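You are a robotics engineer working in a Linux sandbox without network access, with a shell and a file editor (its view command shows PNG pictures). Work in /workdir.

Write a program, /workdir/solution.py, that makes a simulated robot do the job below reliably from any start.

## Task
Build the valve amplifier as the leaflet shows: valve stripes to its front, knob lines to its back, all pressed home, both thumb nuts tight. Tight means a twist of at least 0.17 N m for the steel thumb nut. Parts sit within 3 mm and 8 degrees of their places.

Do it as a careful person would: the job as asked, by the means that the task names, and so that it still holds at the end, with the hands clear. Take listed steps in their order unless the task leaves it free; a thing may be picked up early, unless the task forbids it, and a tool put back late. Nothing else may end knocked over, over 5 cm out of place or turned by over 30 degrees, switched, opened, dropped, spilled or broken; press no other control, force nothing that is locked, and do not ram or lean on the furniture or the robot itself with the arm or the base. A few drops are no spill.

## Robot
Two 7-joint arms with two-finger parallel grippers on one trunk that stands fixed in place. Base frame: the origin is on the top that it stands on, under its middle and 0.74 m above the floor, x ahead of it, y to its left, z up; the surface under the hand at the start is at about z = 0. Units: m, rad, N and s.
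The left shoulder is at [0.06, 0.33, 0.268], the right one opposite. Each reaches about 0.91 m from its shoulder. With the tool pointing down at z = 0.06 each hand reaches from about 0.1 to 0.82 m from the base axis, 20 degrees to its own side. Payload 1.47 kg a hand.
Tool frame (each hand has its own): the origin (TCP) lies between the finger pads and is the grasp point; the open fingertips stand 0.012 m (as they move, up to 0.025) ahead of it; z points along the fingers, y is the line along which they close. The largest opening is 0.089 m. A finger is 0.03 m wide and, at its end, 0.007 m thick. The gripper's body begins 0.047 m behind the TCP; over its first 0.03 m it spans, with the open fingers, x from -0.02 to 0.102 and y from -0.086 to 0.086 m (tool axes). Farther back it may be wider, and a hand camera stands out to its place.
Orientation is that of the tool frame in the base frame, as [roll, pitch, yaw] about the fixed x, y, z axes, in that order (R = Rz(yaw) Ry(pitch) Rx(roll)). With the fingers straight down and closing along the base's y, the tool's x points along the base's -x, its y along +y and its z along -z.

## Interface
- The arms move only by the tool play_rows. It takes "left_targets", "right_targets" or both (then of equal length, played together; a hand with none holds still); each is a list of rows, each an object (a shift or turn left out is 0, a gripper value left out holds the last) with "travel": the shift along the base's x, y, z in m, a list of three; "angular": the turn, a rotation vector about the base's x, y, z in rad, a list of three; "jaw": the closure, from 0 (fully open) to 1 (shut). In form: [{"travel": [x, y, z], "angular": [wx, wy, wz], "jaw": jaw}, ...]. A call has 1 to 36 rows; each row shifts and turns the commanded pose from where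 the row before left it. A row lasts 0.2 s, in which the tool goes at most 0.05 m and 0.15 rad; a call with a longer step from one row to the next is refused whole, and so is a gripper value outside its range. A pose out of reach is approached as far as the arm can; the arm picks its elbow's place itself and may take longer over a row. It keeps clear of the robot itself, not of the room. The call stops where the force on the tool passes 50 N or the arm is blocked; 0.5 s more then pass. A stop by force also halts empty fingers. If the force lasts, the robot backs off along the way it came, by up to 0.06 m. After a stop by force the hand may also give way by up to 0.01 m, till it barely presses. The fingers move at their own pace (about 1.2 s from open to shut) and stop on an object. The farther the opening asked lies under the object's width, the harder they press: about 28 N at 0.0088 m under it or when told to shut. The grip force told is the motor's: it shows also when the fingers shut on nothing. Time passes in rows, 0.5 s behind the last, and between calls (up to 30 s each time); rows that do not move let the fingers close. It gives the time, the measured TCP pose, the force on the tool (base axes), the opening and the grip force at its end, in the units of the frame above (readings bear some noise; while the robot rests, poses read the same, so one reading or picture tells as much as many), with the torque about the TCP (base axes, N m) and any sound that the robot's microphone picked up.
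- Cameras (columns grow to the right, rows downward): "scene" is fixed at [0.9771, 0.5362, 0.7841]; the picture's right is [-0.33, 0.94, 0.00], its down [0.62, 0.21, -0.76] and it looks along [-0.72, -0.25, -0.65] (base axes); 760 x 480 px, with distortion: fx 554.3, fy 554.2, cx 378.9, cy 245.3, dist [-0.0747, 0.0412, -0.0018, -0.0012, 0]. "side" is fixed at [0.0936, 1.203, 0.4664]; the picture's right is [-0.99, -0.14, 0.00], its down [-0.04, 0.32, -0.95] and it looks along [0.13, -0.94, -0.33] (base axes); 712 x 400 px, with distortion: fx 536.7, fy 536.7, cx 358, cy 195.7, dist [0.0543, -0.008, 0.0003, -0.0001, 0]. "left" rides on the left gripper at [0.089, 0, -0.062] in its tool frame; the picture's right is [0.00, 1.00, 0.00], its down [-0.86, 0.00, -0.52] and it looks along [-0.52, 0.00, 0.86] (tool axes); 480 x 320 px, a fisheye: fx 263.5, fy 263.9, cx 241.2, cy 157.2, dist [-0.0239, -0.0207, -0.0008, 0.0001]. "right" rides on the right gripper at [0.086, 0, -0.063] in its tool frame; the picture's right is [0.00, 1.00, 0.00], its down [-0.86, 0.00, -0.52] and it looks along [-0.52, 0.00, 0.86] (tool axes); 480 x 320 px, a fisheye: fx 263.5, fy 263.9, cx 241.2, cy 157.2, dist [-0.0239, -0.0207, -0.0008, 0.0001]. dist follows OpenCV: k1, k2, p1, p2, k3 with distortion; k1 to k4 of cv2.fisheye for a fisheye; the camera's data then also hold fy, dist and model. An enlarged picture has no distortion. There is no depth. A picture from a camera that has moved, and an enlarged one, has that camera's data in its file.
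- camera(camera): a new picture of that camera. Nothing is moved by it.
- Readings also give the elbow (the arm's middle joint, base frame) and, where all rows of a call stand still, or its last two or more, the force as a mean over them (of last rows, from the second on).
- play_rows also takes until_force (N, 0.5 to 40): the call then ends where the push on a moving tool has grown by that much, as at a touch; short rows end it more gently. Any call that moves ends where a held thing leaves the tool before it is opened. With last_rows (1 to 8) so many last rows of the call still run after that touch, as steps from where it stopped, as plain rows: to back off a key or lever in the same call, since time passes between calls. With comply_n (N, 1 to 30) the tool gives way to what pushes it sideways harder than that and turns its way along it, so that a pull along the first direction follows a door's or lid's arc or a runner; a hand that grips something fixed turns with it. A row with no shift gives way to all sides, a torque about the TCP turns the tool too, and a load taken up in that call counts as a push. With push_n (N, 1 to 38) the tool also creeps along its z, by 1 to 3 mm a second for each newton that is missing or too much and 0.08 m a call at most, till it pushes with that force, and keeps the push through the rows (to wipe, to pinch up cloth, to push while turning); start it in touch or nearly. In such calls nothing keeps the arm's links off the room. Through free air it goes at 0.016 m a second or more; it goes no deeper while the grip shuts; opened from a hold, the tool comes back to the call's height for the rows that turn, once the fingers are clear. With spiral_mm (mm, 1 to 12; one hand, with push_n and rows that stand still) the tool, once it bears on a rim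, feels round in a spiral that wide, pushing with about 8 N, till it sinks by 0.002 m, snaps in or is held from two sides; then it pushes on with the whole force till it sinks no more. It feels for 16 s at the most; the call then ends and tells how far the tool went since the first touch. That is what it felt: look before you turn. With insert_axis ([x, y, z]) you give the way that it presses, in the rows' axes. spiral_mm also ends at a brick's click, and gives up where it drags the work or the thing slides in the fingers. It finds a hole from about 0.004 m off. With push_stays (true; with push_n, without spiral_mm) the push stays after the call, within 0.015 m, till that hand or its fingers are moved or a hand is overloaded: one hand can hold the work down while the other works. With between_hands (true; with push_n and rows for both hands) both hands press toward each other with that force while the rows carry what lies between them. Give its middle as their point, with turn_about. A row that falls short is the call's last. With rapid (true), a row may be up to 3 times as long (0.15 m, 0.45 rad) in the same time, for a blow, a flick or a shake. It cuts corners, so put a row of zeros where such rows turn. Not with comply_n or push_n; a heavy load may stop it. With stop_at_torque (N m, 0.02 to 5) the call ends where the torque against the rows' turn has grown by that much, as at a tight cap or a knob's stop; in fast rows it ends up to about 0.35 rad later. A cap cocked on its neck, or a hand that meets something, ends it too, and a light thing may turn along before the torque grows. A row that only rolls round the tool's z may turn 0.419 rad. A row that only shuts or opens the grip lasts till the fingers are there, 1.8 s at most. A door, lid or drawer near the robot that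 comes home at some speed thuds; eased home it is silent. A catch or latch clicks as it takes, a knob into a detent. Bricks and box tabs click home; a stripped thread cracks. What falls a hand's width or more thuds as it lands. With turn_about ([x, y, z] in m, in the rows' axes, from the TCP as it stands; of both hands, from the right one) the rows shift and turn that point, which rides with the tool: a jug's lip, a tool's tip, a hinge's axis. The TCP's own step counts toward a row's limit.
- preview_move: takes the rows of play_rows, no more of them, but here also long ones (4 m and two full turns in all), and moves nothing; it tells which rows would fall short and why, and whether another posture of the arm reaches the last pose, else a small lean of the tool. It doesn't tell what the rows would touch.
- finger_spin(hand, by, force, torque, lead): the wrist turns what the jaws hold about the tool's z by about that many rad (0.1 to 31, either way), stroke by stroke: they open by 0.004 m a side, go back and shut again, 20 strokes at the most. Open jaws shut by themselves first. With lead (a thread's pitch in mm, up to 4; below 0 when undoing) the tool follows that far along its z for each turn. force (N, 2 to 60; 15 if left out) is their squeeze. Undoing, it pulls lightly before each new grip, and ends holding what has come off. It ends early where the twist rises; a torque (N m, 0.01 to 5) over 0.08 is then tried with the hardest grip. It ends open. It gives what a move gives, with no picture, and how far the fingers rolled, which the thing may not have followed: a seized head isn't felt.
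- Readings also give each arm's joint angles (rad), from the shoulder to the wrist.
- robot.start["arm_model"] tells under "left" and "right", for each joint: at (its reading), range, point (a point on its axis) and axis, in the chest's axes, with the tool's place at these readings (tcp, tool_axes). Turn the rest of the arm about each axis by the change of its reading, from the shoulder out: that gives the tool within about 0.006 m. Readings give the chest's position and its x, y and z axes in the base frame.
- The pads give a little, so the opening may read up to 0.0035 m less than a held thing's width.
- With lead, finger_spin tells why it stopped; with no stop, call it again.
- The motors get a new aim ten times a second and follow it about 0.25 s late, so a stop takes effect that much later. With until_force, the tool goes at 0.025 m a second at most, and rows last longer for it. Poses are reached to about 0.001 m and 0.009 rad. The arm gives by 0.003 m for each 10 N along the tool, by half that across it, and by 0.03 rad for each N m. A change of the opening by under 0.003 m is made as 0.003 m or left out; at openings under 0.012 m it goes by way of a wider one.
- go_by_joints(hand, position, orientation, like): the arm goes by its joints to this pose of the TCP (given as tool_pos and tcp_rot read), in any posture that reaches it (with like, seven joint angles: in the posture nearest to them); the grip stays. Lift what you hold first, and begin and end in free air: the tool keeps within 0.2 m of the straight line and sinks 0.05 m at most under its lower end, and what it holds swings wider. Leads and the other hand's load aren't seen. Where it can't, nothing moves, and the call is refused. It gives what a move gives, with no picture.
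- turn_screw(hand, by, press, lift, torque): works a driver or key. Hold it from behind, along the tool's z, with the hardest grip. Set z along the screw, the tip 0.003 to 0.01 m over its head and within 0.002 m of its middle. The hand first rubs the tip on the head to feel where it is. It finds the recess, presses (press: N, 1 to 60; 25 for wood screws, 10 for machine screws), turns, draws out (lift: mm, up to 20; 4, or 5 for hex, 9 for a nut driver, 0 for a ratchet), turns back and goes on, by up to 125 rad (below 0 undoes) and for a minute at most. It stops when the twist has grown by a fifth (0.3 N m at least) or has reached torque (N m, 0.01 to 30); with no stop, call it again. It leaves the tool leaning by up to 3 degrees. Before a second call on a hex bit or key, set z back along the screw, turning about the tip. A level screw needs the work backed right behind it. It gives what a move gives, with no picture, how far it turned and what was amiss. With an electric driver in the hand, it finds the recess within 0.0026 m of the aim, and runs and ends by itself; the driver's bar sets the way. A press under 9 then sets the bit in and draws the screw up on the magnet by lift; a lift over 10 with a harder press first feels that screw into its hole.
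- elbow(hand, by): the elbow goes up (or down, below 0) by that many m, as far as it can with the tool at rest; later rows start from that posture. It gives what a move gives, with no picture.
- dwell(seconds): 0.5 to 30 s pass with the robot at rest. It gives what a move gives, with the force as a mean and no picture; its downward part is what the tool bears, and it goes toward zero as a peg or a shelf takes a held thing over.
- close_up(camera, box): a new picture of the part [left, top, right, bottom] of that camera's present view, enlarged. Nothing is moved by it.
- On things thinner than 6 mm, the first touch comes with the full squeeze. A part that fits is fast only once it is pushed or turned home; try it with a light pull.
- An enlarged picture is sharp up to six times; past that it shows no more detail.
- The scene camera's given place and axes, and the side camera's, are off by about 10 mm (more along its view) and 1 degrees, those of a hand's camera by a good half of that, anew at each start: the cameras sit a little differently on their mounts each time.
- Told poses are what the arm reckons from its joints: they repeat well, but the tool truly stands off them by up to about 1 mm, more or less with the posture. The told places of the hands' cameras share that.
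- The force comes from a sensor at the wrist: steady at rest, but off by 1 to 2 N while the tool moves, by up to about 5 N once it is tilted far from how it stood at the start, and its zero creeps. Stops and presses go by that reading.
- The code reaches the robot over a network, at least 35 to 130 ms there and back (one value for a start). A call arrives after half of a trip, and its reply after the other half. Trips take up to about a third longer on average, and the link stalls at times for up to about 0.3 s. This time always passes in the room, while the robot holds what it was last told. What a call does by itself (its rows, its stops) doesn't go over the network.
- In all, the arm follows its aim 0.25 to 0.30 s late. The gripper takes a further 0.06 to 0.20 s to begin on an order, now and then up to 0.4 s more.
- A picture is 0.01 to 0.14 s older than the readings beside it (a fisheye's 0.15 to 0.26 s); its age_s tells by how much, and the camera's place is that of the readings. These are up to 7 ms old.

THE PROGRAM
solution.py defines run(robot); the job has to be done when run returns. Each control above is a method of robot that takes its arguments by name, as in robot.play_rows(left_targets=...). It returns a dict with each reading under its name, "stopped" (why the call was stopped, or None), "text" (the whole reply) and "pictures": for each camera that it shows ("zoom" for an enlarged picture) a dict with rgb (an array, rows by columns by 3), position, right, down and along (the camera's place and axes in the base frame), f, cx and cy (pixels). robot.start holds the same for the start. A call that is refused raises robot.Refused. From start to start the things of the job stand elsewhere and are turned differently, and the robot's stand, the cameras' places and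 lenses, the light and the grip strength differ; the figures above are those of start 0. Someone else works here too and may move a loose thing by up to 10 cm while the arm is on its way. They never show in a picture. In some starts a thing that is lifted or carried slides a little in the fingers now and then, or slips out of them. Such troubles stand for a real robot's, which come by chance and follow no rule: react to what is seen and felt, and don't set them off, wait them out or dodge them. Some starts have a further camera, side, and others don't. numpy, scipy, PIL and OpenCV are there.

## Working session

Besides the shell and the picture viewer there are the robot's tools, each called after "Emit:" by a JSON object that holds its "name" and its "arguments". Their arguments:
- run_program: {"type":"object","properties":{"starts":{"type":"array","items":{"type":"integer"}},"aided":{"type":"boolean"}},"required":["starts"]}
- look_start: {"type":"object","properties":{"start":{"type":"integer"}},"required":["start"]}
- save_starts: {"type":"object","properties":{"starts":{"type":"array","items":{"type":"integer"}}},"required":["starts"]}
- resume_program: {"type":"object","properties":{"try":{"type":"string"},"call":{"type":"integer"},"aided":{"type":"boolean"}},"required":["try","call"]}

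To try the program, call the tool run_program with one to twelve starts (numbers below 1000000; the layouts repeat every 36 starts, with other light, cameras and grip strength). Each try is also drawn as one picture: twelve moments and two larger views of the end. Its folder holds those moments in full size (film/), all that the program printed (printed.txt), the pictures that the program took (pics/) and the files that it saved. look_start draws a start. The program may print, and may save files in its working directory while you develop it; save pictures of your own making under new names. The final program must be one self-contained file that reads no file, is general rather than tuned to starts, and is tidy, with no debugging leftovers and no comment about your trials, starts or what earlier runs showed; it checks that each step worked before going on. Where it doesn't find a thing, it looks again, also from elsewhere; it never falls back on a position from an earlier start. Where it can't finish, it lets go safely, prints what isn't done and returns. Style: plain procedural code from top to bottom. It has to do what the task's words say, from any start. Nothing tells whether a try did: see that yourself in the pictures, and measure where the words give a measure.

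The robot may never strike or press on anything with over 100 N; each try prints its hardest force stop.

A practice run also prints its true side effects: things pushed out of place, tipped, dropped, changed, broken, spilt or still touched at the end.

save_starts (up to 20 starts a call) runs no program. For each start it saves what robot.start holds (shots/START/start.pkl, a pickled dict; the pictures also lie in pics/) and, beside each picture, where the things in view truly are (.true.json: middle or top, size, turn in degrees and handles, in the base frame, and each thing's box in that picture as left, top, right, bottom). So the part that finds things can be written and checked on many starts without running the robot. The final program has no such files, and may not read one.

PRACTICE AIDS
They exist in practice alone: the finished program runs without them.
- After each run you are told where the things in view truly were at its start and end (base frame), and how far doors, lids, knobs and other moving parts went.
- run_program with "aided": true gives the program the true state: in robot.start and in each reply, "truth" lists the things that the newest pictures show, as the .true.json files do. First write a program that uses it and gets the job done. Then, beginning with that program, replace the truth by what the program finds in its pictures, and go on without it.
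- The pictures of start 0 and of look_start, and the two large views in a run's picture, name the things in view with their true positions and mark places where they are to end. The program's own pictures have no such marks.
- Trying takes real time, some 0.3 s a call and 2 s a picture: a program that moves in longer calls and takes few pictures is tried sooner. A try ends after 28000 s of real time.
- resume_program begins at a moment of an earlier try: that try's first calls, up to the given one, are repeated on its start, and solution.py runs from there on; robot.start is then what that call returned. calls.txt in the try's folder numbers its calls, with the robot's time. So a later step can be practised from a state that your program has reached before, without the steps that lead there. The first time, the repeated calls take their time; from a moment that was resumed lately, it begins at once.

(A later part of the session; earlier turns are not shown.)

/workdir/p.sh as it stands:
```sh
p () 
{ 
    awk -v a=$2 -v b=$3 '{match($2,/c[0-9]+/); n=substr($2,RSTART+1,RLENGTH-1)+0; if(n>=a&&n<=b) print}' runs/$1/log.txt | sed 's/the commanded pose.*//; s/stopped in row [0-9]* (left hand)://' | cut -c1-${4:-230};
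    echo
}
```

Emit:
{"name": "run_program", "arguments": {"starts": [160,147,159,132,152,153,155,156,158,161,162,164], "aided": true}}

```text
start 160: the program ran to its end; ended at 1077 s after 552 calls; force stops 0; side effects: none; picture: runs/022_start160/film.png
truly, at the start (base frame, m): amplifier chassis middle [0.262, 0.2, 0.085], turned -106.0 degrees; valve shield middle [0.524, 0.623, 0.033], turned -1.0 degrees; valve shield middle [0.456, 0.513, 0.042], turned 161.0 degrees; valve guard middle [0.317, -0.159, 0.031], turned 1.0 degrees; short valve middle [0.215, 0.455, 0.047], turned -65.0 degrees; short valve middle [0.29, 0.545, 0.047], turned -120.0 degrees; tall valve middle [0.251, 0.529, 0.024], turned -20.0 degrees; tall valve middle [0.36, 0.5, 0.055], turned -105.0 degrees; fat valve middle [0.29, 0.455, 0.058], turned -55.0 degrees; cream knob middle [0.214, -0.027, 0.018], turned -59.0 degrees; cream knob middle [0.232, -0.107, 0.018], turned 1.0 degrees; cream knob middle [0.294, -0.025, 0.018], turned -129.0 degrees; red lamp cap middle [0.295, -0.085, 0.018], turned -89.0 degrees; steel thumb nut middle [0.413, -0.022, 0.018], turned -89.0 degrees; steel thumb nut middle [0.395, -0.089, 0.018], turned -88.0 degrees; knob board middle [0.315, -0.099, 0.013], turned -89.0 degrees
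truly, at the end (base frame, m): amplifier chassis middle [0.262, 0.2, 0.085], turned -106.0 degrees; valve shield middle [0.277, 0.25, 0.085], turned -52.0 degrees; valve shield middle [0.292, 0.299, 0.085], turned 131.0 degrees; valve guard middle [0.317, -0.159, 0.031], turned 1.0 degrees; short valve middle [0.291, 0.299, 0.09], turned -105.0 degrees; short valve middle [0.277, 0.25, 0.09], turned -106.0 degrees; tall valve middle [0.23, 0.518, 0.025], turned -54.0 degrees; tall valve middle [0.262, 0.2, 0.098], turned -107.0 degrees; fat valve middle [0.29, 0.455, 0.058], turned -55.0 degrees; cream knob middle [0.232, 0.318, 0.064], turned -102.0 degrees; cream knob middle [0.203, 0.216, 0.064], turned -103.0 degrees; cream knob middle [0.217, 0.267, 0.064], turned -107.0 degrees; red lamp cap middle [0.181, 0.142, 0.064], turned -90.0 degrees; steel thumb nut middle [0.413, -0.022, 0.018], turned -89.0 degrees; steel thumb nut middle [0.395, -0.089, 0.018], turned -88.0 degrees; yellow synth plug middle [0.27, 0.726, 0.007], turned -90.0 degrees
138s Setback: go_by_joints was refused: it found no way there; nothing moved
271s GAIN knob: the fingers missed the knob
834s second tall valve: the left hand could not rise: stopped in row 5 (left hand): the held thing left the tool; the commanded pose is
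849s second tall valve: the hand cannot get round the tall as it lies
865s second tall valve: the hand cannot get round the tall as it lies
882s second tall valve: the hand cannot get round the tall as it lies
898s second tall valve: the hand cannot get round the tall as it lies
915s second tall valve: the hand cannot get round the tall as it lies
932s second tall valve: the hand cannot get round the tall as it lies
948s second tall valve: the hand cannot get round the tall as it lies
964s second tall valve: the hand cannot get round the tall as it lies
982s second tall valve: the hand cannot get round the tall as it lies
999s second tall valve: the hand cannot get round the tall as it lies
1016s second tall valve: the hand cannot get round the tall as it lies
1033s second tall valve: the hand cannot get round the tall as it lies
1050s second tall valve: the hand cannot get round the tall as it lies
1068s second tall valve: the hand cannot get round the tall as it lies
1074s Stopped: the second tall valve would not go on
1076s Not done: second tall valve, fat valve, valve guard, left thumb nut, right thumb nut

start 147: the program ran to its end; ended at 936 s after 371 calls; force stops 0; side effects: none; picture: runs/022_start147/film.png
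truly, at the start (base frame, m): amplifier chassis middle [0.314, 0.19, 0.085], turned -81.0 degrees; valve shield middle [0.462, 0.575, 0.042], turned -76.0 degrees; valve shield middle [0.439, 0.427, 0.042], turned -114.0 degrees; valve guard middle [0.37, -0.165, 0.031], turned 0.0 degrees; short valve middle [0.265, 0.455, 0.047], turned -65.0 degrees; short valve middle [0.34, 0.545, 0.047], turned -120.0 degrees; tall valve middle [0.265, 0.545, 0.055], turned -80.0 degrees; tall valve middle [0.41, 0.5, 0.055], turned -105.0 degrees; fat valve middle [0.34, 0.455, 0.058], turned -55.0 degrees; cream knob middle [0.27, -0.03, 0.018], turned -60.0 degrees; cream knob middle [0.252, -0.11, 0.018], turned 14.0 degrees; cream knob middle [0.35, -0.03, 0.018], turned -130.0 degrees; red lamp cap middle [0.35, -0.09, 0.018], turned -90.0 degrees; steel thumb nut middle [0.47, -0.03, 0.018], turned -90.0 degrees; steel thumb nut middle [0.47, -0.09, 0.018], turned -90.0 degrees; amplifier leaflet middle [0.645, 0.186, 0.133], turned -93.0 degrees
truly, at the end (base frame, m): amplifier chassis middle [0.314, 0.19, 0.085], turned -81.0 degrees; valve shield middle [0.305, 0.241, 0.085], turned -126.0 degrees; valve shield middle [0.298, 0.292, 0.085], turned -133.0 degrees; valve guard middle [0.314, 0.19, 0.161], turned 99.0 degrees; short valve middle [0.298, 0.293, 0.09], turned -81.0 degrees; short valve middle [0.306, 0.241, 0.09], turned -78.0 degrees; tall valve middle [0.321, 0.139, 0.098], turned -81.0 degrees; tall valve middle [0.314, 0.19, 0.098], turned -81.0 degrees; fat valve middle [0.329, 0.087, 0.101], turned -81.0 degrees; cream knob middle [0.244, 0.232, 0.064], turned -79.0 degrees; cream knob middle [0.252, 0.18, 0.064], turned -83.0 degrees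; cream knob middle [0.236, 0.284, 0.064], turned -81.0 degrees; red lamp cap middle [0.264, 0.104, 0.064], turned -78.0 degrees; steel thumb nut middle [0.292, 0.333, 0.166], turned -72.0 degrees; steel thumb nut middle [0.335, 0.047, 0.166], turned -113.0 degrees; yellow synth plug middle [0.32, 0.727, 0.007], turned -90.0 degrees
936s The amplifier is built.

start 159: the program ran to its end; ended at 973 s after 387 calls; force stops 0; side effects: none; picture: runs/022_start159/film.png
truly, at the start (base frame, m): amplifier chassis middle [0.35, -0.036, 0.085], turned -96.0 degrees; valve shield middle [0.49, 0.263, 0.042], turned -99.0 degrees; valve shield middle [0.169, 0.051, 0.033], turned 88.0 degrees; valve guard middle [0.37, -0.415, 0.031], turned 0.0 degrees; short valve middle [0.265, 0.205, 0.047], turned -65.0 degrees; short valve middle [0.34, 0.295, 0.047], turned -120.0 degrees; tall valve middle [0.265, 0.295, 0.055], turned -80.0 degrees; tall valve middle [0.41, 0.25, 0.055], turned -105.0 degrees; fat valve middle [0.34, 0.205, 0.058], turned -55.0 degrees; cream knob middle [0.281, -0.284, 0.018], turned 133.0 degrees; cream knob middle [0.27, -0.34, 0.018], turned -110.0 degrees; cream knob middle [0.35, -0.28, 0.018], turned -130.0 degrees; red lamp cap middle [0.35, -0.34, 0.018], turned -90.0 degrees; steel thumb nut middle [0.47, -0.28, 0.018], turned -90.0 degrees; steel thumb nut middle [0.47, -0.34, 0.018], turned -90.0 degrees; knob board middle [0.37, -0.355, 0.013], turned -90.0 degrees
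truly, at the end (base frame, m): amplifier chassis middle [0.35, -0.036, 0.085], turned -96.0 degrees; valve shield middle [0.356, 0.015, 0.085], turned -139.0 degrees; valve shield middle [0.362, 0.067, 0.085], turned 117.0 degrees; valve guard middle [0.351, -0.036, 0.161], turned 84.0 degrees; short valve middle [0.361, 0.067, 0.09], turned -95.0 degrees; short valve middle [0.355, 0.016, 0.09], turned -95.0 degrees; tall valve middle [0.344, -0.088, 0.098], turned -97.0 degrees; tall valve middle [0.35, -0.036, 0.098], turned -97.0 degrees; fat valve middle [0.339, -0.14, 0.101], turned -96.0 degrees; cream knob middle [0.294, 0.022, 0.064], turned -99.0 degrees; cream knob middle [0.288, -0.03, 0.064], turned -96.0 degrees; cream knob middle [0.3, 0.075, 0.064], turned -96.0 degrees; red lamp cap middle [0.28, -0.107, 0.064], turned -41.0 degrees; steel thumb nut middle [0.365, 0.108, 0.166], turned -56.0 degrees; steel thumb nut middle [0.334, -0.18, 0.166], turned -82.0 degrees; white synth plug middle [0.32, -0.623, 0.007], turned -90.0 degrees
973s The amplifier is built.

start 132: the program ran to its end; ended at 777 s after 381 calls; force stops 14, the hardest at 50 N; side effects: none; picture: runs/022_start132/film.png
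truly, at the start (base frame, m): amplifier chassis middle [0.282, 0.205, 0.085], turned -91.0 degrees; valve shield middle [0.454, 0.519, 0.042], turned -104.0 degrees; valve shield middle [0.56, 0.459, 0.033], turned 164.0 degrees; valve guard middle [0.32, -0.165, 0.031], turned 0.0 degrees; short valve middle [0.215, 0.455, 0.047], turned -65.0 degrees; short valve middle [0.29, 0.545, 0.047], turned -120.0 degrees; tall valve middle [0.215, 0.545, 0.055], turned -80.0 degrees; tall valve middle [0.364, 0.46, 0.025], turned 164.0 degrees; fat valve middle [0.29, 0.455, 0.058], turned -55.0 degrees; cream knob middle [0.22, -0.03, 0.018], turned -60.0 degrees; cream knob middle [0.206, -0.089, 0.018], turned 120.0 degrees; cream knob middle [0.3, -0.03, 0.018], turned -130.0 degrees; red lamp cap middle [0.3, -0.09, 0.018], turned -90.0 degrees; steel thumb nut middle [0.42, -0.03, 0.018], turned -90.0 degrees; steel thumb nut middle [0.425, -0.074, 0.018], turned 24.0 degrees; amplifier leaflet middle [0.605, 0.175, 0.133], turned -87.0 degrees
truly, at the end (base frame, m): amplifier chassis middle [0.282, 0.205, 0.085], turned -91.0 degrees; valve shield middle [0.284, 0.308, 0.085], turned -134.0 degrees; valve shield middle [0.284, 0.258, 0.085], turned 135.0 degrees; valve guard middle [0.32, -0.165, 0.031], turned 0.0 degrees; short valve middle [0.284, 0.309, 0.09], turned -92.0 degrees; short valve middle [0.283, 0.257, 0.09], turned -91.0 degrees; tall valve middle [0.282, 0.205, 0.098], turned -92.0 degrees; tall valve middle [0.3, -0.03, 0.024], turned 99.0 degrees; fat valve middle [0.29, 0.455, 0.058], turned -55.0 degrees; cream knob middle [0.221, 0.258, 0.064], turned -89.0 degrees; cream knob middle [0.22, 0.205, 0.064], turned -92.0 degrees;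 cream knob middle [0.222, 0.311, 0.064], turned -92.0 degrees; red lamp cap middle [0.218, 0.128, 0.064], turned -78.0 degrees; steel thumb nut middle [0.42, -0.03, 0.018], turned -90.0 degrees; steel thumb nut middle [0.425, -0.074, 0.018], turned 24.0 degrees; yellow synth plug middle [0.27, 0.726, 0.007], turned -90.0 degrees
208s Setback: go_by_joints was refused: it found no way there; nothing moved
677s second tall valve: the left hand could not go on: stopped in row 9 (left hand): the force on the tool passed its limit at 50 N (th
684s second tall valve: the left hand could not go on: stopped in row 7 (left hand): the force on the tool passed its limit at 50 N (th
691s second tall valve: the left hand could not go on: stopped in row 6 (left hand): the force on the tool passed its limit at 50 N (th
698s second tall valve: the left hand could not go on: stopped in row 7 (left hand): the force on the tool passed its limit at 50 N (th
705s second tall valve: the left hand could not go on: stopped in row 7 (left hand): the force on the tool passed its limit at 50 N (th
712s second tall valve: the left hand could not go on: stopped in row 6 (left hand): the force on the tool passed its limit at 50 N (th
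719s second tall valve: the left hand could not go on: stopped in row 7 (left hand): the force on the tool passed its limit at 50 N (th
726s second tall valve: the left hand could not go on: stopped in row 6 (left hand): the force on the tool passed its limit at 50 N (th
733s second tall valve: the left hand could not go on: stopped in row 7 (left hand): the force on the tool passed its limit at 50 N (th
740s second tall valve: the left hand could not go on: stopped in row 6 (left hand): the force on the tool passed its limit at 50 N (th
748s second tall valve: the left hand could not go on: stopped in row 7 (left hand): the force on the tool passed its limit at 50 N (th
755s second tall valve: the left hand could not go on: stopped in row 6 (left hand): the force on the tool passed its limit at 50 N (th
762s second tall valve: the left hand could not go on: stopped in row 7 (left hand): the force on the tool passed its limit at 50 N (th
769s second tall valve: the left hand could not go on: stopped in row 7 (left hand): the force on the tool passed its limit at 50 N (th
772s Stopped: the second tall valve would not go on
777s Not done: second tall valve, fat valve, valve guard, left thumb nut, right thumb nut

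start 152: the program ran to its end; ended at 1811 s after 1004 calls; force stops 0; side effects: none; picture: runs/022_start152/film.png
truly, at the start (base frame, m): amplifier chassis middle [0.257, 0.19, 0.085], turned -92.0 degrees; valve shield middle [0.547, 0.506, 0.033], turned -16.0 degrees; valve shield middle [0.415, 0.268, 0.033], turned -168.0 degrees; valve guard middle [0.313, -0.166, 0.031], turned -1.0 degrees; short valve middle [0.208, 0.47, 0.047], turned -64.0 degrees; short valve middle [0.282, 0.561, 0.047], turned -119.0 degrees; tall valve middle [0.207, 0.56, 0.055], turned -79.0 degrees; tall valve middle [0.352, 0.517, 0.055], turned -104.0 degrees; fat valve middle [0.283, 0.471, 0.058], turned -54.0 degrees; cream knob middle [0.216, -0.029, 0.018], turned -61.0 degrees; cream knob middle [0.215, -0.089, 0.018], turned -111.0 degrees; cream knob middle [0.296, -0.031, 0.018], turned -131.0 degrees; red lamp cap middle [0.295, -0.09, 0.018], turned -91.0 degrees; steel thumb nut middle [0.416, -0.033, 0.018], turned -91.0 degrees; steel thumb nut middle [0.424, -0.08, 0.018], turned -1.0 degrees; valve board middle [0.312, 0.517, 0.011], turned -89.0 degrees
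truly, at the end (base frame, m): amplifier chassis middle [0.257, 0.19, 0.085], turned -92.0 degrees; valve shield middle [0.259, 0.24, 0.085], turned -56.0 degrees; valve shield middle [0.261, 0.292, 0.085], turned 153.0 degrees; valve guard middle [0.258, 0.189, 0.161], turned 88.0 degrees; short valve middle [0.26, 0.294, 0.09], turned -90.0 degrees; short valve middle [0.258, 0.242, 0.09], turned -91.0 degrees; tall valve middle [0.255, 0.138, 0.098], turned -92.0 degrees; tall valve middle [0.257, 0.19, 0.098], turned -92.0 degrees; fat valve middle [0.254, 0.086, 0.101], turned -92.0 degrees; cream knob middle [0.198, 0.296, 0.064], turned -93.0 degrees; cream knob middle [0.195, 0.19, 0.064], turned -91.0 degrees; cream knob middle [0.196, 0.243, 0.064], turned -92.0 degrees; red lamp cap middle [0.193, 0.113, 0.064], turned -91.0 degrees; steel thumb nut middle [0.261, 0.335, 0.166], turned -65.0 degrees; steel thumb nut middle [0.424, -0.08, 0.018], turned -1.0 degrees; yellow synth plug middle [0.27, 0.727, 0.007], turned -90.0 degrees
753s right thumb nut: the nut is not where it was
929s right thumb nut: the nut is not where it was
1032s right thumb nut: the nut is not where it was
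1093s right thumb nut: the nut is not where it was
1123s right thumb nut: the nut is not where it was
1153s right thumb nut: the nut is not where it was
1189s right thumb nut: the nut is not where it was
1218s right thumb nut: the nut is not where it was
1244s right thumb nut: the nut is not where it was
1295s right thumb nut: the nut is not where it was
1347s right thumb nut: the nut is not where it was
1383s right thumb nut: the nut is not where it was
1501s right thumb nut: the nut is not where it was
1593s right thumb nut: the nut is not where it was
1630s right thumb nut: the nut is not where it was
1803s right thumb nut: the nut is not where it was
1806s Stopped: the right thumb nut would not go on
1811s Not done: right thumb nut

start 153: the program ran to its end; ended at 952 s after 367 calls; force stops 0; side effects: none; picture: runs/022_start153/film.png
truly, at the start (base frame, m): amplifier chassis middle [0.304, 0.206, 0.085], turned -90.0 degrees; valve shield middle [0.473, 0.585, 0.042], turned 163.0 degrees; valve shield middle [0.653, 0.512, 0.033], turned -73.0 degrees; valve guard middle [0.37, -0.165, 0.031], turned 0.0 degrees; short valve middle [0.258, 0.457, 0.047], turned -67.0 degrees; short valve middle [0.336, 0.545, 0.047], turned -122.0 degrees; tall valve middle [0.261, 0.547, 0.055], turned -82.0 degrees; tall valve middle [0.405, 0.498, 0.055], turned -107.0 degrees; fat valve middle [0.333, 0.455, 0.058], turned -57.0 degrees; cream knob middle [0.27, -0.03, 0.018], turned -60.0 degrees; cream knob middle [0.27, -0.09, 0.018], turned -110.0 degrees; cream knob middle [0.35, -0.03, 0.018], turned -130.0 degrees; red lamp cap middle [0.35, -0.09, 0.018], turned -90.0 degrees; steel thumb nut middle [0.485, -0.042, 0.018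], turned -71.0 degrees; steel thumb nut middle [0.47, -0.09, 0.018], turned -90.0 degrees; knob board middle [0.37, -0.105, 0.013], turned -90.0 degrees
truly, at the end (base frame, m): amplifier chassis middle [0.304, 0.206, 0.085], turned -90.0 degrees; valve shield middle [0.304, 0.309, 0.085], turned 122.0 degrees; valve shield middle [0.304, 0.259, 0.085], turned -103.0 degrees; valve guard middle [0.304, 0.206, 0.161], turned 91.0 degrees; short valve middle [0.303, 0.31, 0.09], turned -89.0 degrees; short valve middle [0.304, 0.258, 0.09], turned -89.0 degrees; tall valve middle [0.304, 0.154, 0.098], turned -90.0 degrees; tall valve middle [0.304, 0.206, 0.098], turned -90.0 degrees; fat valve middle [0.305, 0.102, 0.101], turned -90.0 degrees; cream knob middle [0.241, 0.31, 0.064], turned -92.0 degrees; cream knob middle [0.242, 0.204, 0.064], turned -92.0 degrees; cream knob middle [0.242, 0.257, 0.064], turned -88.0 degrees; red lamp cap middle [0.243, 0.127, 0.064], turned -77.0 degrees; steel thumb nut middle [0.303, 0.351, 0.166], turned -24.0 degrees; steel thumb nut middle [0.305, 0.061, 0.166], turned -107.0 degrees; yellow synth plug middle [0.32, 0.726, 0.007], turned -90.0 degrees
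952s The amplifier is built.

start 155: the program ran to its end; ended at 523 s after 293 calls; force stops 1, the hardest at 64 N; side effects: none; picture: runs/022_start155/film.png
truly, at the start (base frame, m): amplifier chassis middle [0.262, 0.217, 0.085], turned -96.0 degrees; valve shield middle [0.625, 0.474, 0.033], turned 176.0 degrees; valve shield middle [0.422, 0.525, 0.042], turned 139.0 degrees; valve guard middle [0.318, -0.158, 0.031], turned 2.0 degrees; short valve middle [0.21, 0.461, 0.047], turned -65.0 degrees; short valve middle [0.286, 0.55, 0.047], turned -120.0 degrees; tall valve middle [0.211, 0.551, 0.055], turned -80.0 degrees; tall valve middle [0.355, 0.505, 0.055], turned -105.0 degrees; fat valve middle [0.285, 0.46, 0.058], turned -55.0 degrees; cream knob middle [0.215, -0.037, 0.018], turned -59.0 degrees; cream knob middle [0.215, -0.086, 0.018], turned -108.0 degrees; cream knob middle [0.293, -0.023, 0.018], turned -128.0 degrees; red lamp cap middle [0.295, -0.083, 0.018], turned -88.0 degrees; steel thumb nut middle [0.413, -0.019, 0.018], turned -88.0 degrees; steel thumb nut middle [0.415, -0.079, 0.018], turned -88.0 degrees; amplifier leaflet middle [0.582, 0.217, 0.133], turned -91.0 degrees
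truly, at the end (base frame, m): amplifier chassis middle [0.262, 0.217, 0.085], turned -96.0 degrees; valve shield middle [0.625, 0.474, 0.033], turned 176.0 degrees; valve shield middle [0.271, 0.322, 0.085], turned 88.0 degrees; valve guard middle [0.318, -0.158, 0.031], turned 2.0 degrees; short valve middle [0.272, 0.321, 0.09], turned -97.0 degrees; short valve middle [0.267, 0.269, 0.09], turned -94.0 degrees; tall valve middle [0.211, 0.551, 0.055], turned -80.0 degrees; tall valve middle [0.355, 0.505, 0.055], turned -105.0 degrees; fat valve middle [0.285, 0.46, 0.058], turned -55.0 degrees; cream knob middle [0.205, 0.275, 0.064], turned -99.0 degrees; cream knob middle [0.2, 0.222, 0.064], turned -95.0 degrees; cream knob middle [0.211, 0.328, 0.064], turned -99.0 degrees; red lamp cap middle [0.192, 0.146, 0.064], turned -76.0 degrees; steel thumb nut middle [0.413, -0.019, 0.018], turned -88.0 degrees; steel thumb nut middle [0.415, -0.079, 0.018], turned -88.0 degrees; yellow synth plug middle [0.27, 0.727, 0.007], turned -90.0 degrees
412s second shield: the left hand could not go on: stopped in row 19 (left hand): the force on the tool passed its limit at 64 N (the r
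419s second shield: the left hand fell short
426s second shield: the left hand fell short
433s second shield: the left hand fell short
440s second shield: the left hand fell short
447s second shield: the left hand fell short
454s second shield: the left hand fell short
461s second shield: the left hand fell short
468s second shield: the left hand fell short
475s second shield: the left hand fell short
481s second shield: the left hand fell short
488s second shield: the left hand fell short
495s second shield: the left hand fell short
502s second shield: the left hand fell short
509s second shield: the left hand fell short
516s second shield: the left hand fell short
519s Stopped: the second shield would not go on
523s Not done: second shield, first tall valve, second tall valve, fat valve, valve guard, left thumb nut, right thumb nut

start 156: the program ran to its end; ended at 939 s after 370 calls; force stops 0; side effects: none; picture: runs/022_start156/film.png
truly, at the start (base frame, m): amplifier chassis middle [0.284, 0.18, 0.085], turned -96.0 degrees; valve shield middle [0.515, 0.542, 0.033], turned 157.0 degrees; valve shield middle [0.528, 0.454, 0.033], turned 82.0 degrees; valve guard middle [0.316, -0.174, 0.031], turned 1.0 degrees; short valve middle [0.214, 0.446, 0.047], turned -65.0 degrees; short valve middle [0.289, 0.535, 0.047], turned -120.0 degrees; tall valve middle [0.214, 0.536, 0.055], turned -80.0 degrees; tall valve middle [0.359, 0.489, 0.055], turned -105.0 degrees; fat valve middle [0.289, 0.445, 0.058], turned -55.0 degrees; cream knob middle [0.215, -0.04, 0.018], turned -59.0 degrees; cream knob middle [0.216, -0.1, 0.018], turned -109.0 degrees; cream knob middle [0.295, -0.039, 0.018], turned -129.0 degrees; red lamp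 cap middle [0.296, -0.099, 0.018], turned -89.0 degrees; steel thumb nut middle [0.415, -0.038, 0.018], turned -89.0 degrees; steel thumb nut middle [0.433, -0.093, 0.018], turned 18.0 degrees; knob board middle [0.316, -0.114, 0.013], turned -89.0 degrees
truly, at the end (base frame, m): amplifier chassis middle [0.284, 0.18, 0.085], turned -96.0 degrees; valve shield middle [0.289, 0.233, 0.085], turned 107.0 degrees; valve shield middle [0.296, 0.284, 0.085], turned 61.0 degrees; valve guard middle [0.285, 0.179, 0.161], turned 84.0 degrees; short valve middle [0.294, 0.284, 0.09], turned -95.0 degrees; short valve middle [0.289, 0.232, 0.09], turned -95.0 degrees; tall valve middle [0.279, 0.128, 0.098], turned -97.0 degrees; tall valve middle [0.284, 0.18, 0.098], turned -97.0 degrees; fat valve middle [0.274, 0.077, 0.101], turned -95.0 degrees; cream knob middle [0.228, 0.238, 0.064], turned -93.0 degrees; cream knob middle [0.223, 0.185, 0.064], turned -95.0 degrees; cream knob middle [0.233, 0.291, 0.064], turned -95.0 degrees; red lamp cap middle [0.215, 0.108, 0.064], turned -79.0 degrees; steel thumb nut middle [0.298, 0.324, 0.166], turned -73.0 degrees; steel thumb nut middle [0.27, 0.036, 0.166], turned -14.0 degrees; yellow synth lead middle [0.386, 0.714, 0.002]
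939s The amplifier is built.

start 158: the program ran to its end; ended at 957 s after 374 calls; force stops 0; side effects: none; picture: runs/022_start158/film.png
truly, at the start (base frame, m): amplifier chassis middle [0.286, 0.189, 0.085], turned -94.0 degrees; valve shield middle [0.511, 0.532, 0.033], turned 105.0 degrees; valve shield middle [0.372, 0.592, 0.042], turned -72.0 degrees; valve guard middle [0.32, -0.165, 0.031], turned 0.0 degrees; short valve middle [0.215, 0.455, 0.047], turned -65.0 degrees; short valve middle [0.29, 0.545, 0.047], turned -120.0 degrees; tall valve middle [0.215, 0.545, 0.055], turned -80.0 degrees; tall valve middle [0.36, 0.5, 0.055], turned -105.0 degrees; fat valve middle [0.29, 0.455, 0.058], turned -55.0 degrees; cream knob middle [0.207, -0.037, 0.018], turned -92.0 degrees; cream knob middle [0.22, -0.09, 0.018], turned -110.0 degrees; cream knob middle [0.3, -0.03, 0.018], turned -130.0 degrees; red lamp cap middle [0.3, -0.09, 0.018], turned -90.0 degrees; steel thumb nut middle [0.439, -0.025, 0.018], turned 53.0 degrees; steel thumb nut middle [0.42, -0.09, 0.018], turned -90.0 degrees; amplifier leaflet middle [0.585, 0.19, 0.133], turned -91.0 degrees
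truly, at the end (base frame, m): amplifier chassis middle [0.286, 0.189, 0.085], turned -94.0 degrees; valve shield middle [0.294, 0.292, 0.085], turned 75.0 degrees; valve shield middle [0.29, 0.24, 0.085], turned -132.0 degrees; valve guard middle [0.286, 0.189, 0.161], turned 86.0 degrees; short valve middle [0.294, 0.292, 0.09], turned -95.0 degrees; short valve middle [0.29, 0.241, 0.09], turned -94.0 degrees; tall valve middle [0.282, 0.137, 0.098], turned -96.0 degrees; tall valve middle [0.286, 0.189, 0.098], turned -96.0 degrees; fat valve middle [0.278, 0.085, 0.101], turned -94.0 degrees; cream knob middle [0.228, 0.245, 0.064], turned -92.0 degrees; cream knob middle [0.224, 0.193, 0.064], turned -97.0 degrees; cream knob middle [0.232, 0.298, 0.064], turned -95.0 degrees; red lamp cap middle [0.218, 0.116, 0.064], turned -77.0 degrees; steel thumb nut middle [0.297, 0.333, 0.166], turned 74.0 degrees; steel thumb nut middle [0.275, 0.044, 0.166], turned -110.0 degrees; red synth plug middle [0.27, 0.656, 0.007], turned -90.0 degrees
957s The amplifier is built.

start 161: the program ran to its end; ended at 1075 s after 422 calls; force stops 0; side effects: none; picture: runs/022_start161/film.png
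truly, at the start (base frame, m): amplifier chassis middle [0.273, 0.192, 0.085], turned -102.0 degrees; valve shield middle [0.407, 0.641, 0.022], turned 177.0 degrees; valve shield middle [0.456, 0.48, 0.042], turned -110.0 degrees; valve guard middle [0.32, -0.165, 0.031], turned 0.0 degrees; short valve middle [0.212, 0.45, 0.047], turned -64.0 degrees; short valve middle [0.286, 0.541, 0.047], turned -119.0 degrees; tall valve middle [0.211, 0.54, 0.055], turned -79.0 degrees; tall valve middle [0.357, 0.497, 0.055], turned -104.0 degrees; fat valve middle [0.287, 0.451, 0.058], turned -54.0 degrees; cream knob middle [0.22, -0.03, 0.018], turned -60.0 degrees; cream knob middle [0.232, -0.102, 0.018], turned 173.0 degrees; cream knob middle [0.3, -0.03, 0.018], turned -130.0 degrees; red lamp cap middle [0.3, -0.09, 0.018], turned -90.0 degrees; steel thumb nut middle [0.42, -0.03, 0.018], turned -90.0 degrees; steel thumb nut middle [0.42, -0.09, 0.018], turned -90.0 degrees; amplifier leaflet middle [0.583, 0.181, 0.133], turned -89.0 degrees
truly, at the end (base frame, m): amplifier chassis middle [0.273, 0.192, 0.085], turned -102.0 degrees; valve shield middle [0.283, 0.243, 0.085], turned -56.0 degrees; valve shield middle [0.295, 0.294, 0.085], turned -140.0 degrees; valve guard middle [0.272, 0.191, 0.161], turned 78.0 degrees; short valve middle [0.294, 0.293, 0.09], turned -102.0 degrees; short valve middle [0.283, 0.243, 0.09], turned -101.0 degrees; tall valve middle [0.262, 0.141, 0.098], turned -103.0 degrees; tall valve middle [0.273, 0.192, 0.098], turned -103.0 degrees; fat valve middle [0.251, 0.09, 0.101], turned -101.0 degrees; cream knob middle [0.223, 0.255, 0.064], turned -100.0 degrees; cream knob middle [0.212, 0.203, 0.064], turned -103.0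 degrees; cream knob middle [0.233, 0.307, 0.064], turned -101.0 degrees; red lamp cap middle [0.196, 0.128, 0.064], turned -90.0 degrees; steel thumb nut middle [0.302, 0.334, 0.166], turned -61.0 degrees; steel thumb nut middle [0.243, 0.05, 0.166], turned -122.0 degrees; yellow synth plug middle [0.27, 0.726, 0.007], turned -90.0 degrees
73s Setback: go_by_joints was refused: it found no way there; nothing moved
1075s The amplifier is built.

start 162: the program ran to its end; ended at 1027 s after 427 calls; force stops 0; side effects: none; picture: runs/022_start162/film.png
truly, at the start (base frame, m): amplifier chassis middle [0.282, 0.21, 0.085], turned -90.0 degrees; valve shield middle [0.506, 0.63, 0.033], turned -150.0 degrees; valve shield middle [0.436, 0.31, 0.033], turned -123.0 degrees; valve guard middle [0.315, -0.163, 0.031], turned 2.0 degrees; short valve middle [0.215, 0.455, 0.047], turned -65.0 degrees; short valve middle [0.29, 0.545, 0.047], turned -120.0 degrees; tall valve middle [0.215, 0.545, 0.055], turned -80.0 degrees; tall valve middle [0.36, 0.5, 0.055], turned -105.0 degrees; fat valve middle [0.29, 0.455, 0.058], turned -55.0 degrees; cream knob middle [0.211, -0.032, 0.018], turned -58.0 degrees; cream knob middle [0.23, -0.079, 0.018], turned 91.0 degrees; cream knob middle [0.291, -0.029, 0.018], turned -128.0 degrees; red lamp cap middle [0.293, -0.089, 0.018], turned -88.0 degrees; steel thumb nut middle [0.411, -0.025, 0.018], turned -88.0 degrees; steel thumb nut middle [0.413, -0.085, 0.018], turned -88.0 degrees; knob board middle [0.313, -0.103, 0.013], turned -88.0 degrees
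truly, at the end (base frame, m): amplifier chassis middle [0.282, 0.21, 0.085], turned -90.0 degrees; valve shield middle [0.281, 0.262, 0.085], turned 160.0 degrees; valve shield middle [0.281, 0.313, 0.085], turned -163.0 degrees; valve guard middle [0.281, 0.209, 0.161], turned 90.0 degrees; short valve middle [0.282, 0.314, 0.09], turned -90.0 degrees; short valve middle [0.282, 0.262, 0.09], turned -89.0 degrees; tall valve middle [0.282, 0.158, 0.098], turned -91.0 degrees; tall valve middle [0.282, 0.21, 0.098], turned -91.0 degrees; fat valve middle [0.282, 0.106, 0.101], turned -90.0 degrees; cream knob middle [0.22, 0.262, 0.064], turned -84.0 degrees; cream knob middle [0.22, 0.209, 0.064], turned -94.0 degrees; cream knob middle [0.22, 0.315, 0.064], turned -90.0 degrees; red lamp cap middle [0.22, 0.132, 0.064], turned -81.0 degrees; steel thumb nut middle [0.282, 0.355, 0.166], turned -64.0 degrees; steel thumb nut middle [0.282, 0.065, 0.166], turned -107.0 degrees; yellow synth plug middle [0.27, 0.727, 0.007], turned -90.0 degrees
287s The mark on the knob may be askew.
1027s The amplifier is built.

start 164: the program ran to its end; ended at 976 s after 375 calls; force stops 0; side effects: none; picture: runs/022_start164/film.png
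truly, at the start (base frame, m): amplifier chassis middle [0.276, 0.209, 0.085], turned -83.0 degrees; valve shield middle [0.365, 0.432, 0.042], turned 130.0 degrees; valve shield middle [0.456, 0.313, 0.033], turned -10.0 degrees; valve guard middle [0.316, -0.165, 0.031], turned 0.0 degrees; short valve middle [0.21, 0.448, 0.047], turned -63.0 degrees; short valve middle [0.282, 0.541, 0.047], turned -118.0 degrees; tall valve middle [0.207, 0.538, 0.055], turned -78.0 degrees; tall valve middle [0.354, 0.498, 0.055], turned -103.0 degrees; fat valve middle [0.285, 0.451, 0.058], turned -53.0 degrees; cream knob middle [0.215, -0.031, 0.018], turned -60.0 degrees; cream knob middle [0.234, -0.087, 0.018], turned 62.0 degrees; cream knob middle [0.295, -0.03, 0.018], turned -130.0 degrees; red lamp cap middle [0.295, -0.09, 0.018], turned -90.0 degrees; steel thumb nut middle [0.414, -0.029, 0.018], turned -90.0 degrees; steel thumb nut middle [0.4, -0.098, 0.018], turned 85.0 degrees; valve board middle [0.314, 0.497, 0.011], turned -88.0 degrees
truly, at the end (base frame, m): amplifier chassis middle [0.276, 0.209, 0.085], turned -83.0 degrees; valve shield middle [0.269, 0.26, 0.085], turned 90.0 degrees; valve shield middle [0.264, 0.312, 0.085], turned -11.0 degrees; valve guard middle [0.277, 0.208, 0.161], turned 97.0 degrees; short valve middle [0.264, 0.312, 0.09], turned -85.0 degrees; short valve middle [0.27, 0.26, 0.09], turned -83.0 degrees; tall valve middle [0.282, 0.157, 0.098], turned -83.0 degrees; tall valve middle [0.276, 0.209, 0.098], turned -83.0 degrees; fat valve middle [0.288, 0.105, 0.101], turned -85.0 degrees; cream knob middle [0.208, 0.253, 0.064], turned -80.0 degrees; cream knob middle [0.214, 0.2, 0.064], turned -84.0 degrees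; cream knob middle [0.202, 0.306, 0.064], turned -83.0 degrees; red lamp cap middle [0.223, 0.124, 0.064], turned -82.0 degrees; steel thumb nut middle [0.259, 0.353, 0.166], turned -63.0 degrees; steel thumb nut middle [0.293, 0.065, 0.166], turned 61.0 degrees; yellow synth plug middle [0.27, 0.726, 0.007], turned -90.0 degrees
976s The amplifier is built.
```

```bash
cd /workdir; . ./p.sh; grep -n "PRINT" runs/022_start155/log.txt | head -2 | cut -c1-330; n=$(grep "PRINT" runs/022_start155/log.txt | head -1 | sed -E 's/.* c([0-9]+)\].*/\1/'); p 022_start155 $((n-3)) $((n+6)) 300;  n=$(grep "PRINT second" runs/022_start132/log.txt | head -1 | sed -E 's/.* c([0-9]+)\].*/\1/'); p 022_start132 $((n-24)) $((n+5)) 260 | grep -v "swing/rise"
```

```text
257:[412s c229] PRINT second shield: the left hand could not go on: stopped in row 19 (left hand): the force on the tool passed its limit at 64 N (the readings are from after the stop); the commanded pose is now the measured one
263:[419s c233] PRINT second shield: the left hand fell short
[406s c226]  . inspect_seat/rise l [0.2694, 0.3225, 0.1673] F [0.0, 0.2, -0.2] w 0.048 q3,7 -0.051 -1.265 
[407s c227]  . inspect_seat/rest l [0.2699, 0.3226, 0.1675] F [0.1, 0.1, -0.2] w 0.048 q3,7 -0.051 -1.265 
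[407s c228] SEAT shield sc 0.60/0.42 at [0.2712, 0.3216, 0.0846] yaw -96 tilt 0 ERR [0.2, -0.4, -0.4] yaw 176.3 truetilt 0 MISS [-1.0, -1.1, -0.4] skew -0.0
[407s c228] DONE first shield 
[407s c228]   grasp 28.1317 left [-86.0, 244.0] 0.0
[412s c229]  . pick_upright/travel l [0.6409, 0.4725, 0.1902] F [0.9, 0.1, 1.4] w 0.058 q3,7 -0.244 -1.925  the force on the tool passed its limit at 64 N (the readings are from after the stop); 
[412s c229] PRINT second shield: the left hand could not go on:  the force on the tool passed its limit at 64 N (the readings are from after the stop); 
[414s c230]  . recover/rise l [0.6383, 0.4696, 0.201] F [0.2, 0.1, 0.2] w 0.058 q3,7 -0.248 -1.901 
[415s c231]  . recover/rise l [0.6379, 0.4699, 0.2501] F [0.4, 0.2, 0.1] w 0.058 q3,7 -0.248 -1.88 
[415s c231]   grasp 28.1381 left [-86.0, 244.0] 0.0
[418s c232]  . pick_upright/travel l [0.6251, 0.4756, 0.1243] F [-5.9, -0.3, 12.6] w 0.058 q3,7 -0.258 -1.901 
[419s c233]  . pick_upright/travel l [0.6253, 0.4761, 0.1216] F [-8.2, 1.1, 18.5] w 0.058 q3,7 -0.265 -1.873 
[419s c233] PRINT second shield: the left hand fell short
[420s c234]  . recover/rise l [0.6233, 0.4759, 0.1292] F [-2.0, 1.7, 2.2] w 0.058 q3,7 -0.286 -1.81 
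[422s c235]  . recover/rise l [0.6242, 0.474, 0.2506] F [0.0, 0.4, 0.4] w 0.058 q3,7 -0.291 -1.773 
[422s c235]   grasp 28.1363 left [-86.0, 244.0] 0.0

[624s c314]   mark 0.98 yaw -91.3
[624s c314] LOAD tall sc 0.00/0.00 at [0.282, 0.2062, 0.0993] yaw -91 tilt 0 ERR [0.0, 1.2, 0.3] yaw 0.7 truetilt 0 in tool [0.3217, 0.1269, 77.0602]
[626s c315]  . press_home/straighten l [0.2817, 0.2064, 0.1313] F [-0.2, -0.5, 1.8] w 0.0295 q3,7 0.597 1.988 
[628s c316]  . fit_load/press_home l [0.2819, 0.2059, 0.13] F [-11.8, 3.0, 25.5] w 0.0295 q3,7 0.599 1.986 heard: snap
[630s c317]  . let_go/set_fingers l [0.2817, 0.206, 0.13] F [0.0, 0.2, 1.5] w 0.038 q3,7 0.599 1.986 
[631s c318]  . inspect_seat/rise l [0.2817, 0.2072, 0.1843] F [-0.1, 0.5, 1.8] w 0.038 q3,7 0.515 1.99 
[632s c319]  . inspect_seat/rest l [0.2815, 0.2071, 0.1839] F [-0.1, 0.4, 1.8] w 0.038 q3,7 0.515 1.99 
[632s c320] CHASSIS nothing
[632s c321]   mark 0.95 yaw -91.7
[632s c321] SEAT tall sc 0.55/0.52 at [0.2815, 0.2062, 0.0972] yaw -92 tilt 0 ERR [-0.5, 1.2, -0.8] yaw 0.3 truetilt 0 MISS [0.5, -0.1, -0.8] skew -0.4
[632s c321] DONE first tall valve snap
[632s c321]   HOLD left [0.364, 0.4632, 0.0314] psi 346 lean -0.15 w 0.029 mid [0.001, -0.0, 0.01] stand 148.0
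[639s c322]  . pick_toppled/travel l [0.3537, 0.4246, 0.0928] F [0.2, 0.3, 1.9] w 0.0493 q3,7 -0.408 -0.351 
[639s c323] RECOGNISE tall T 0.54 [0.363, 0.463, 0.022] -> tall sc 0.44/0.37 at [0.3625, 0.465, 0.0233] yaw -122 tilt 90 ERR [-1.5, 2.0, -0.7] yaw 156.9 truetilt 91
[639s c323] EXAMINE tall sc 0.45/0.37 at [0.3629, 0.4647, 0.0239] yaw -109 tilt 90 ERR [-1.1, 1.7, -0.1] yaw 170.4 truetilt 91
[642s c324]  . pick_toppled/travel l [0.3631, 0.4634, 0.0932] F [0.1, 0.2, 1.6] w 0.0493 q3,7 -0.468 -0.457 
[642s c325] EXAMINE tall sc 0.52/0.43 at [0.3629, 0.4636, 0.0242] yaw -83 tilt 90 ERR [-1.1, 0.6, 0.2] yaw -164.5 truetilt 91
[642s c326]   HOLD left [0.3881, 0.4563, 0.0359] psi 344 lean 0.00 w 0.029 mid [-0.025, -0.0, 0.01] stand 139.3
[645s c327]  . take/travel l [0.3884, 0.4566, 0.0979] F [-0.1, 0.1, 1.5] w 0.0432 q3,7 -0.49 -0.545 
[649s c328]  . take/feel_along l [0.3881, 0.4567, 0.035] F [0.0, 0.2, 1.7] w 0.0432 q3,7 -0.501 -0.681 
[650s c329]  . take/set_fingers l [0.3881, 0.4567, 0.0351] F [0.0, 0.1, 1.8] w 0.0312 q3,7 -0.501 -0.681 
[652s c330]  . take/rise l [0.3879, 0.4565, 0.0433] F [0.2, 0.3, 1.0] w 0.0312 q3,7 -0.506 -0.651 
[653s c331]  . take/rise l [0.3875, 0.4569, 0.0527] F [-0.1, 0.0, 0.8] w 0.0312 q3,7 -0.508 -0.628 
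[659s c332]  . lay_down/travel l [0.3248, -0.0286, 0.0637] F [0.2, 0.2, 1.2] w 0.0312 q3,7 0.435 1.052 
[663s c333]  . lay_down/feel_along l [0.3252, -0.0292, 0.0351] F [0.0, 0.2, 1.8] w 0.0312 q3,7 0.403 1.098  TOUCH; 
[664s c334]  . let_go/set_fingers l [0.3252, -0.0292, 0.035] F [-0.1, 0.3, 1.5] w 0.0473 q3,7 0.403 1.098 
[666s c335]  . lay_down/rise l [0.3244, -0.0288, 0.0947] F [0.1, 0.5, 0.9] w 0.0473 q3,7 0.454 1.009 
[666s c335]   HOLD left [0.2827, -0.0293, 0.0404] psi 180 lean -0.48 w 0.029 mid [-0.009, -0.0, 0.021] stand 0.0
[674s c337]  . travel/swing l [0.2833, 0.0107, 0.3202] F [-0.2, -0.4, 0.6] w 0.0473 q3,7 0.04 -1.784 
[677s c338]  . pick_toppled/travel l [0.2816, 0.0075, 0.1277] F [-0.3, -0.5, 0.7] w 0.05 q3,7 0.089 -1.41  the force on the tool passed its limit at 50 N (the readings are from after the stop); 
[677s c338] PRINT second tall valve: the left hand could not go on:  the force on the tool passed its limit at 50 N (the readings are from after the stop); 
[678s c339]  . recover/rise l [0.2817, 0.0077, 0.1482] F [0.1, -0.6, 0.8] w 0.05 q3,7 0.084 -1.477 
[679s c340]  . recover/rise l [0.2812, 0.0071, 0.251] F [-0.1, -0.1, 0.8] w 0.05 q3,7 0.072 -1.703 
[679s c340]   HOLD left [0.3057, -0.0293, 0.0405] psi 180 lean -0.60 w 0.029 mid [0.013, -0.0, 0.009] stand 0.0
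[684s c341]  . pick_toppled/travel l [0.3116, 0.0047, 0.1415] F [-0.3, 0.1, 0.6] w 0.05 q3,7 0.152 -1.29  the force on the tool passed its limit at 50 N (the readings are from after the stop); 
[684s c341] PRINT second tall valve: the left hand could not go on:  the force on the tool passed its limit at 50 N (the readings are from after the stop); 
[685s c342]  . recover/rise l [0.3118, 0.0041, 0.1625] F [-0.5, -0.7, 0.7] w 0.05 q3,7 0.148 -1.356 
[686s c343]  . recover/rise l [0.3115, 0.0047, 0.251] F [-0.3, -0.5, 0.7] w 0.05 q3,7 0.126 -1.613 
[686s c343]   HOLD left [0.2937, -0.0293, 0.0405] psi 180 lean -0.60 w 0.029 mid [0.003, -0.0, 0.016] stand 0.0
```

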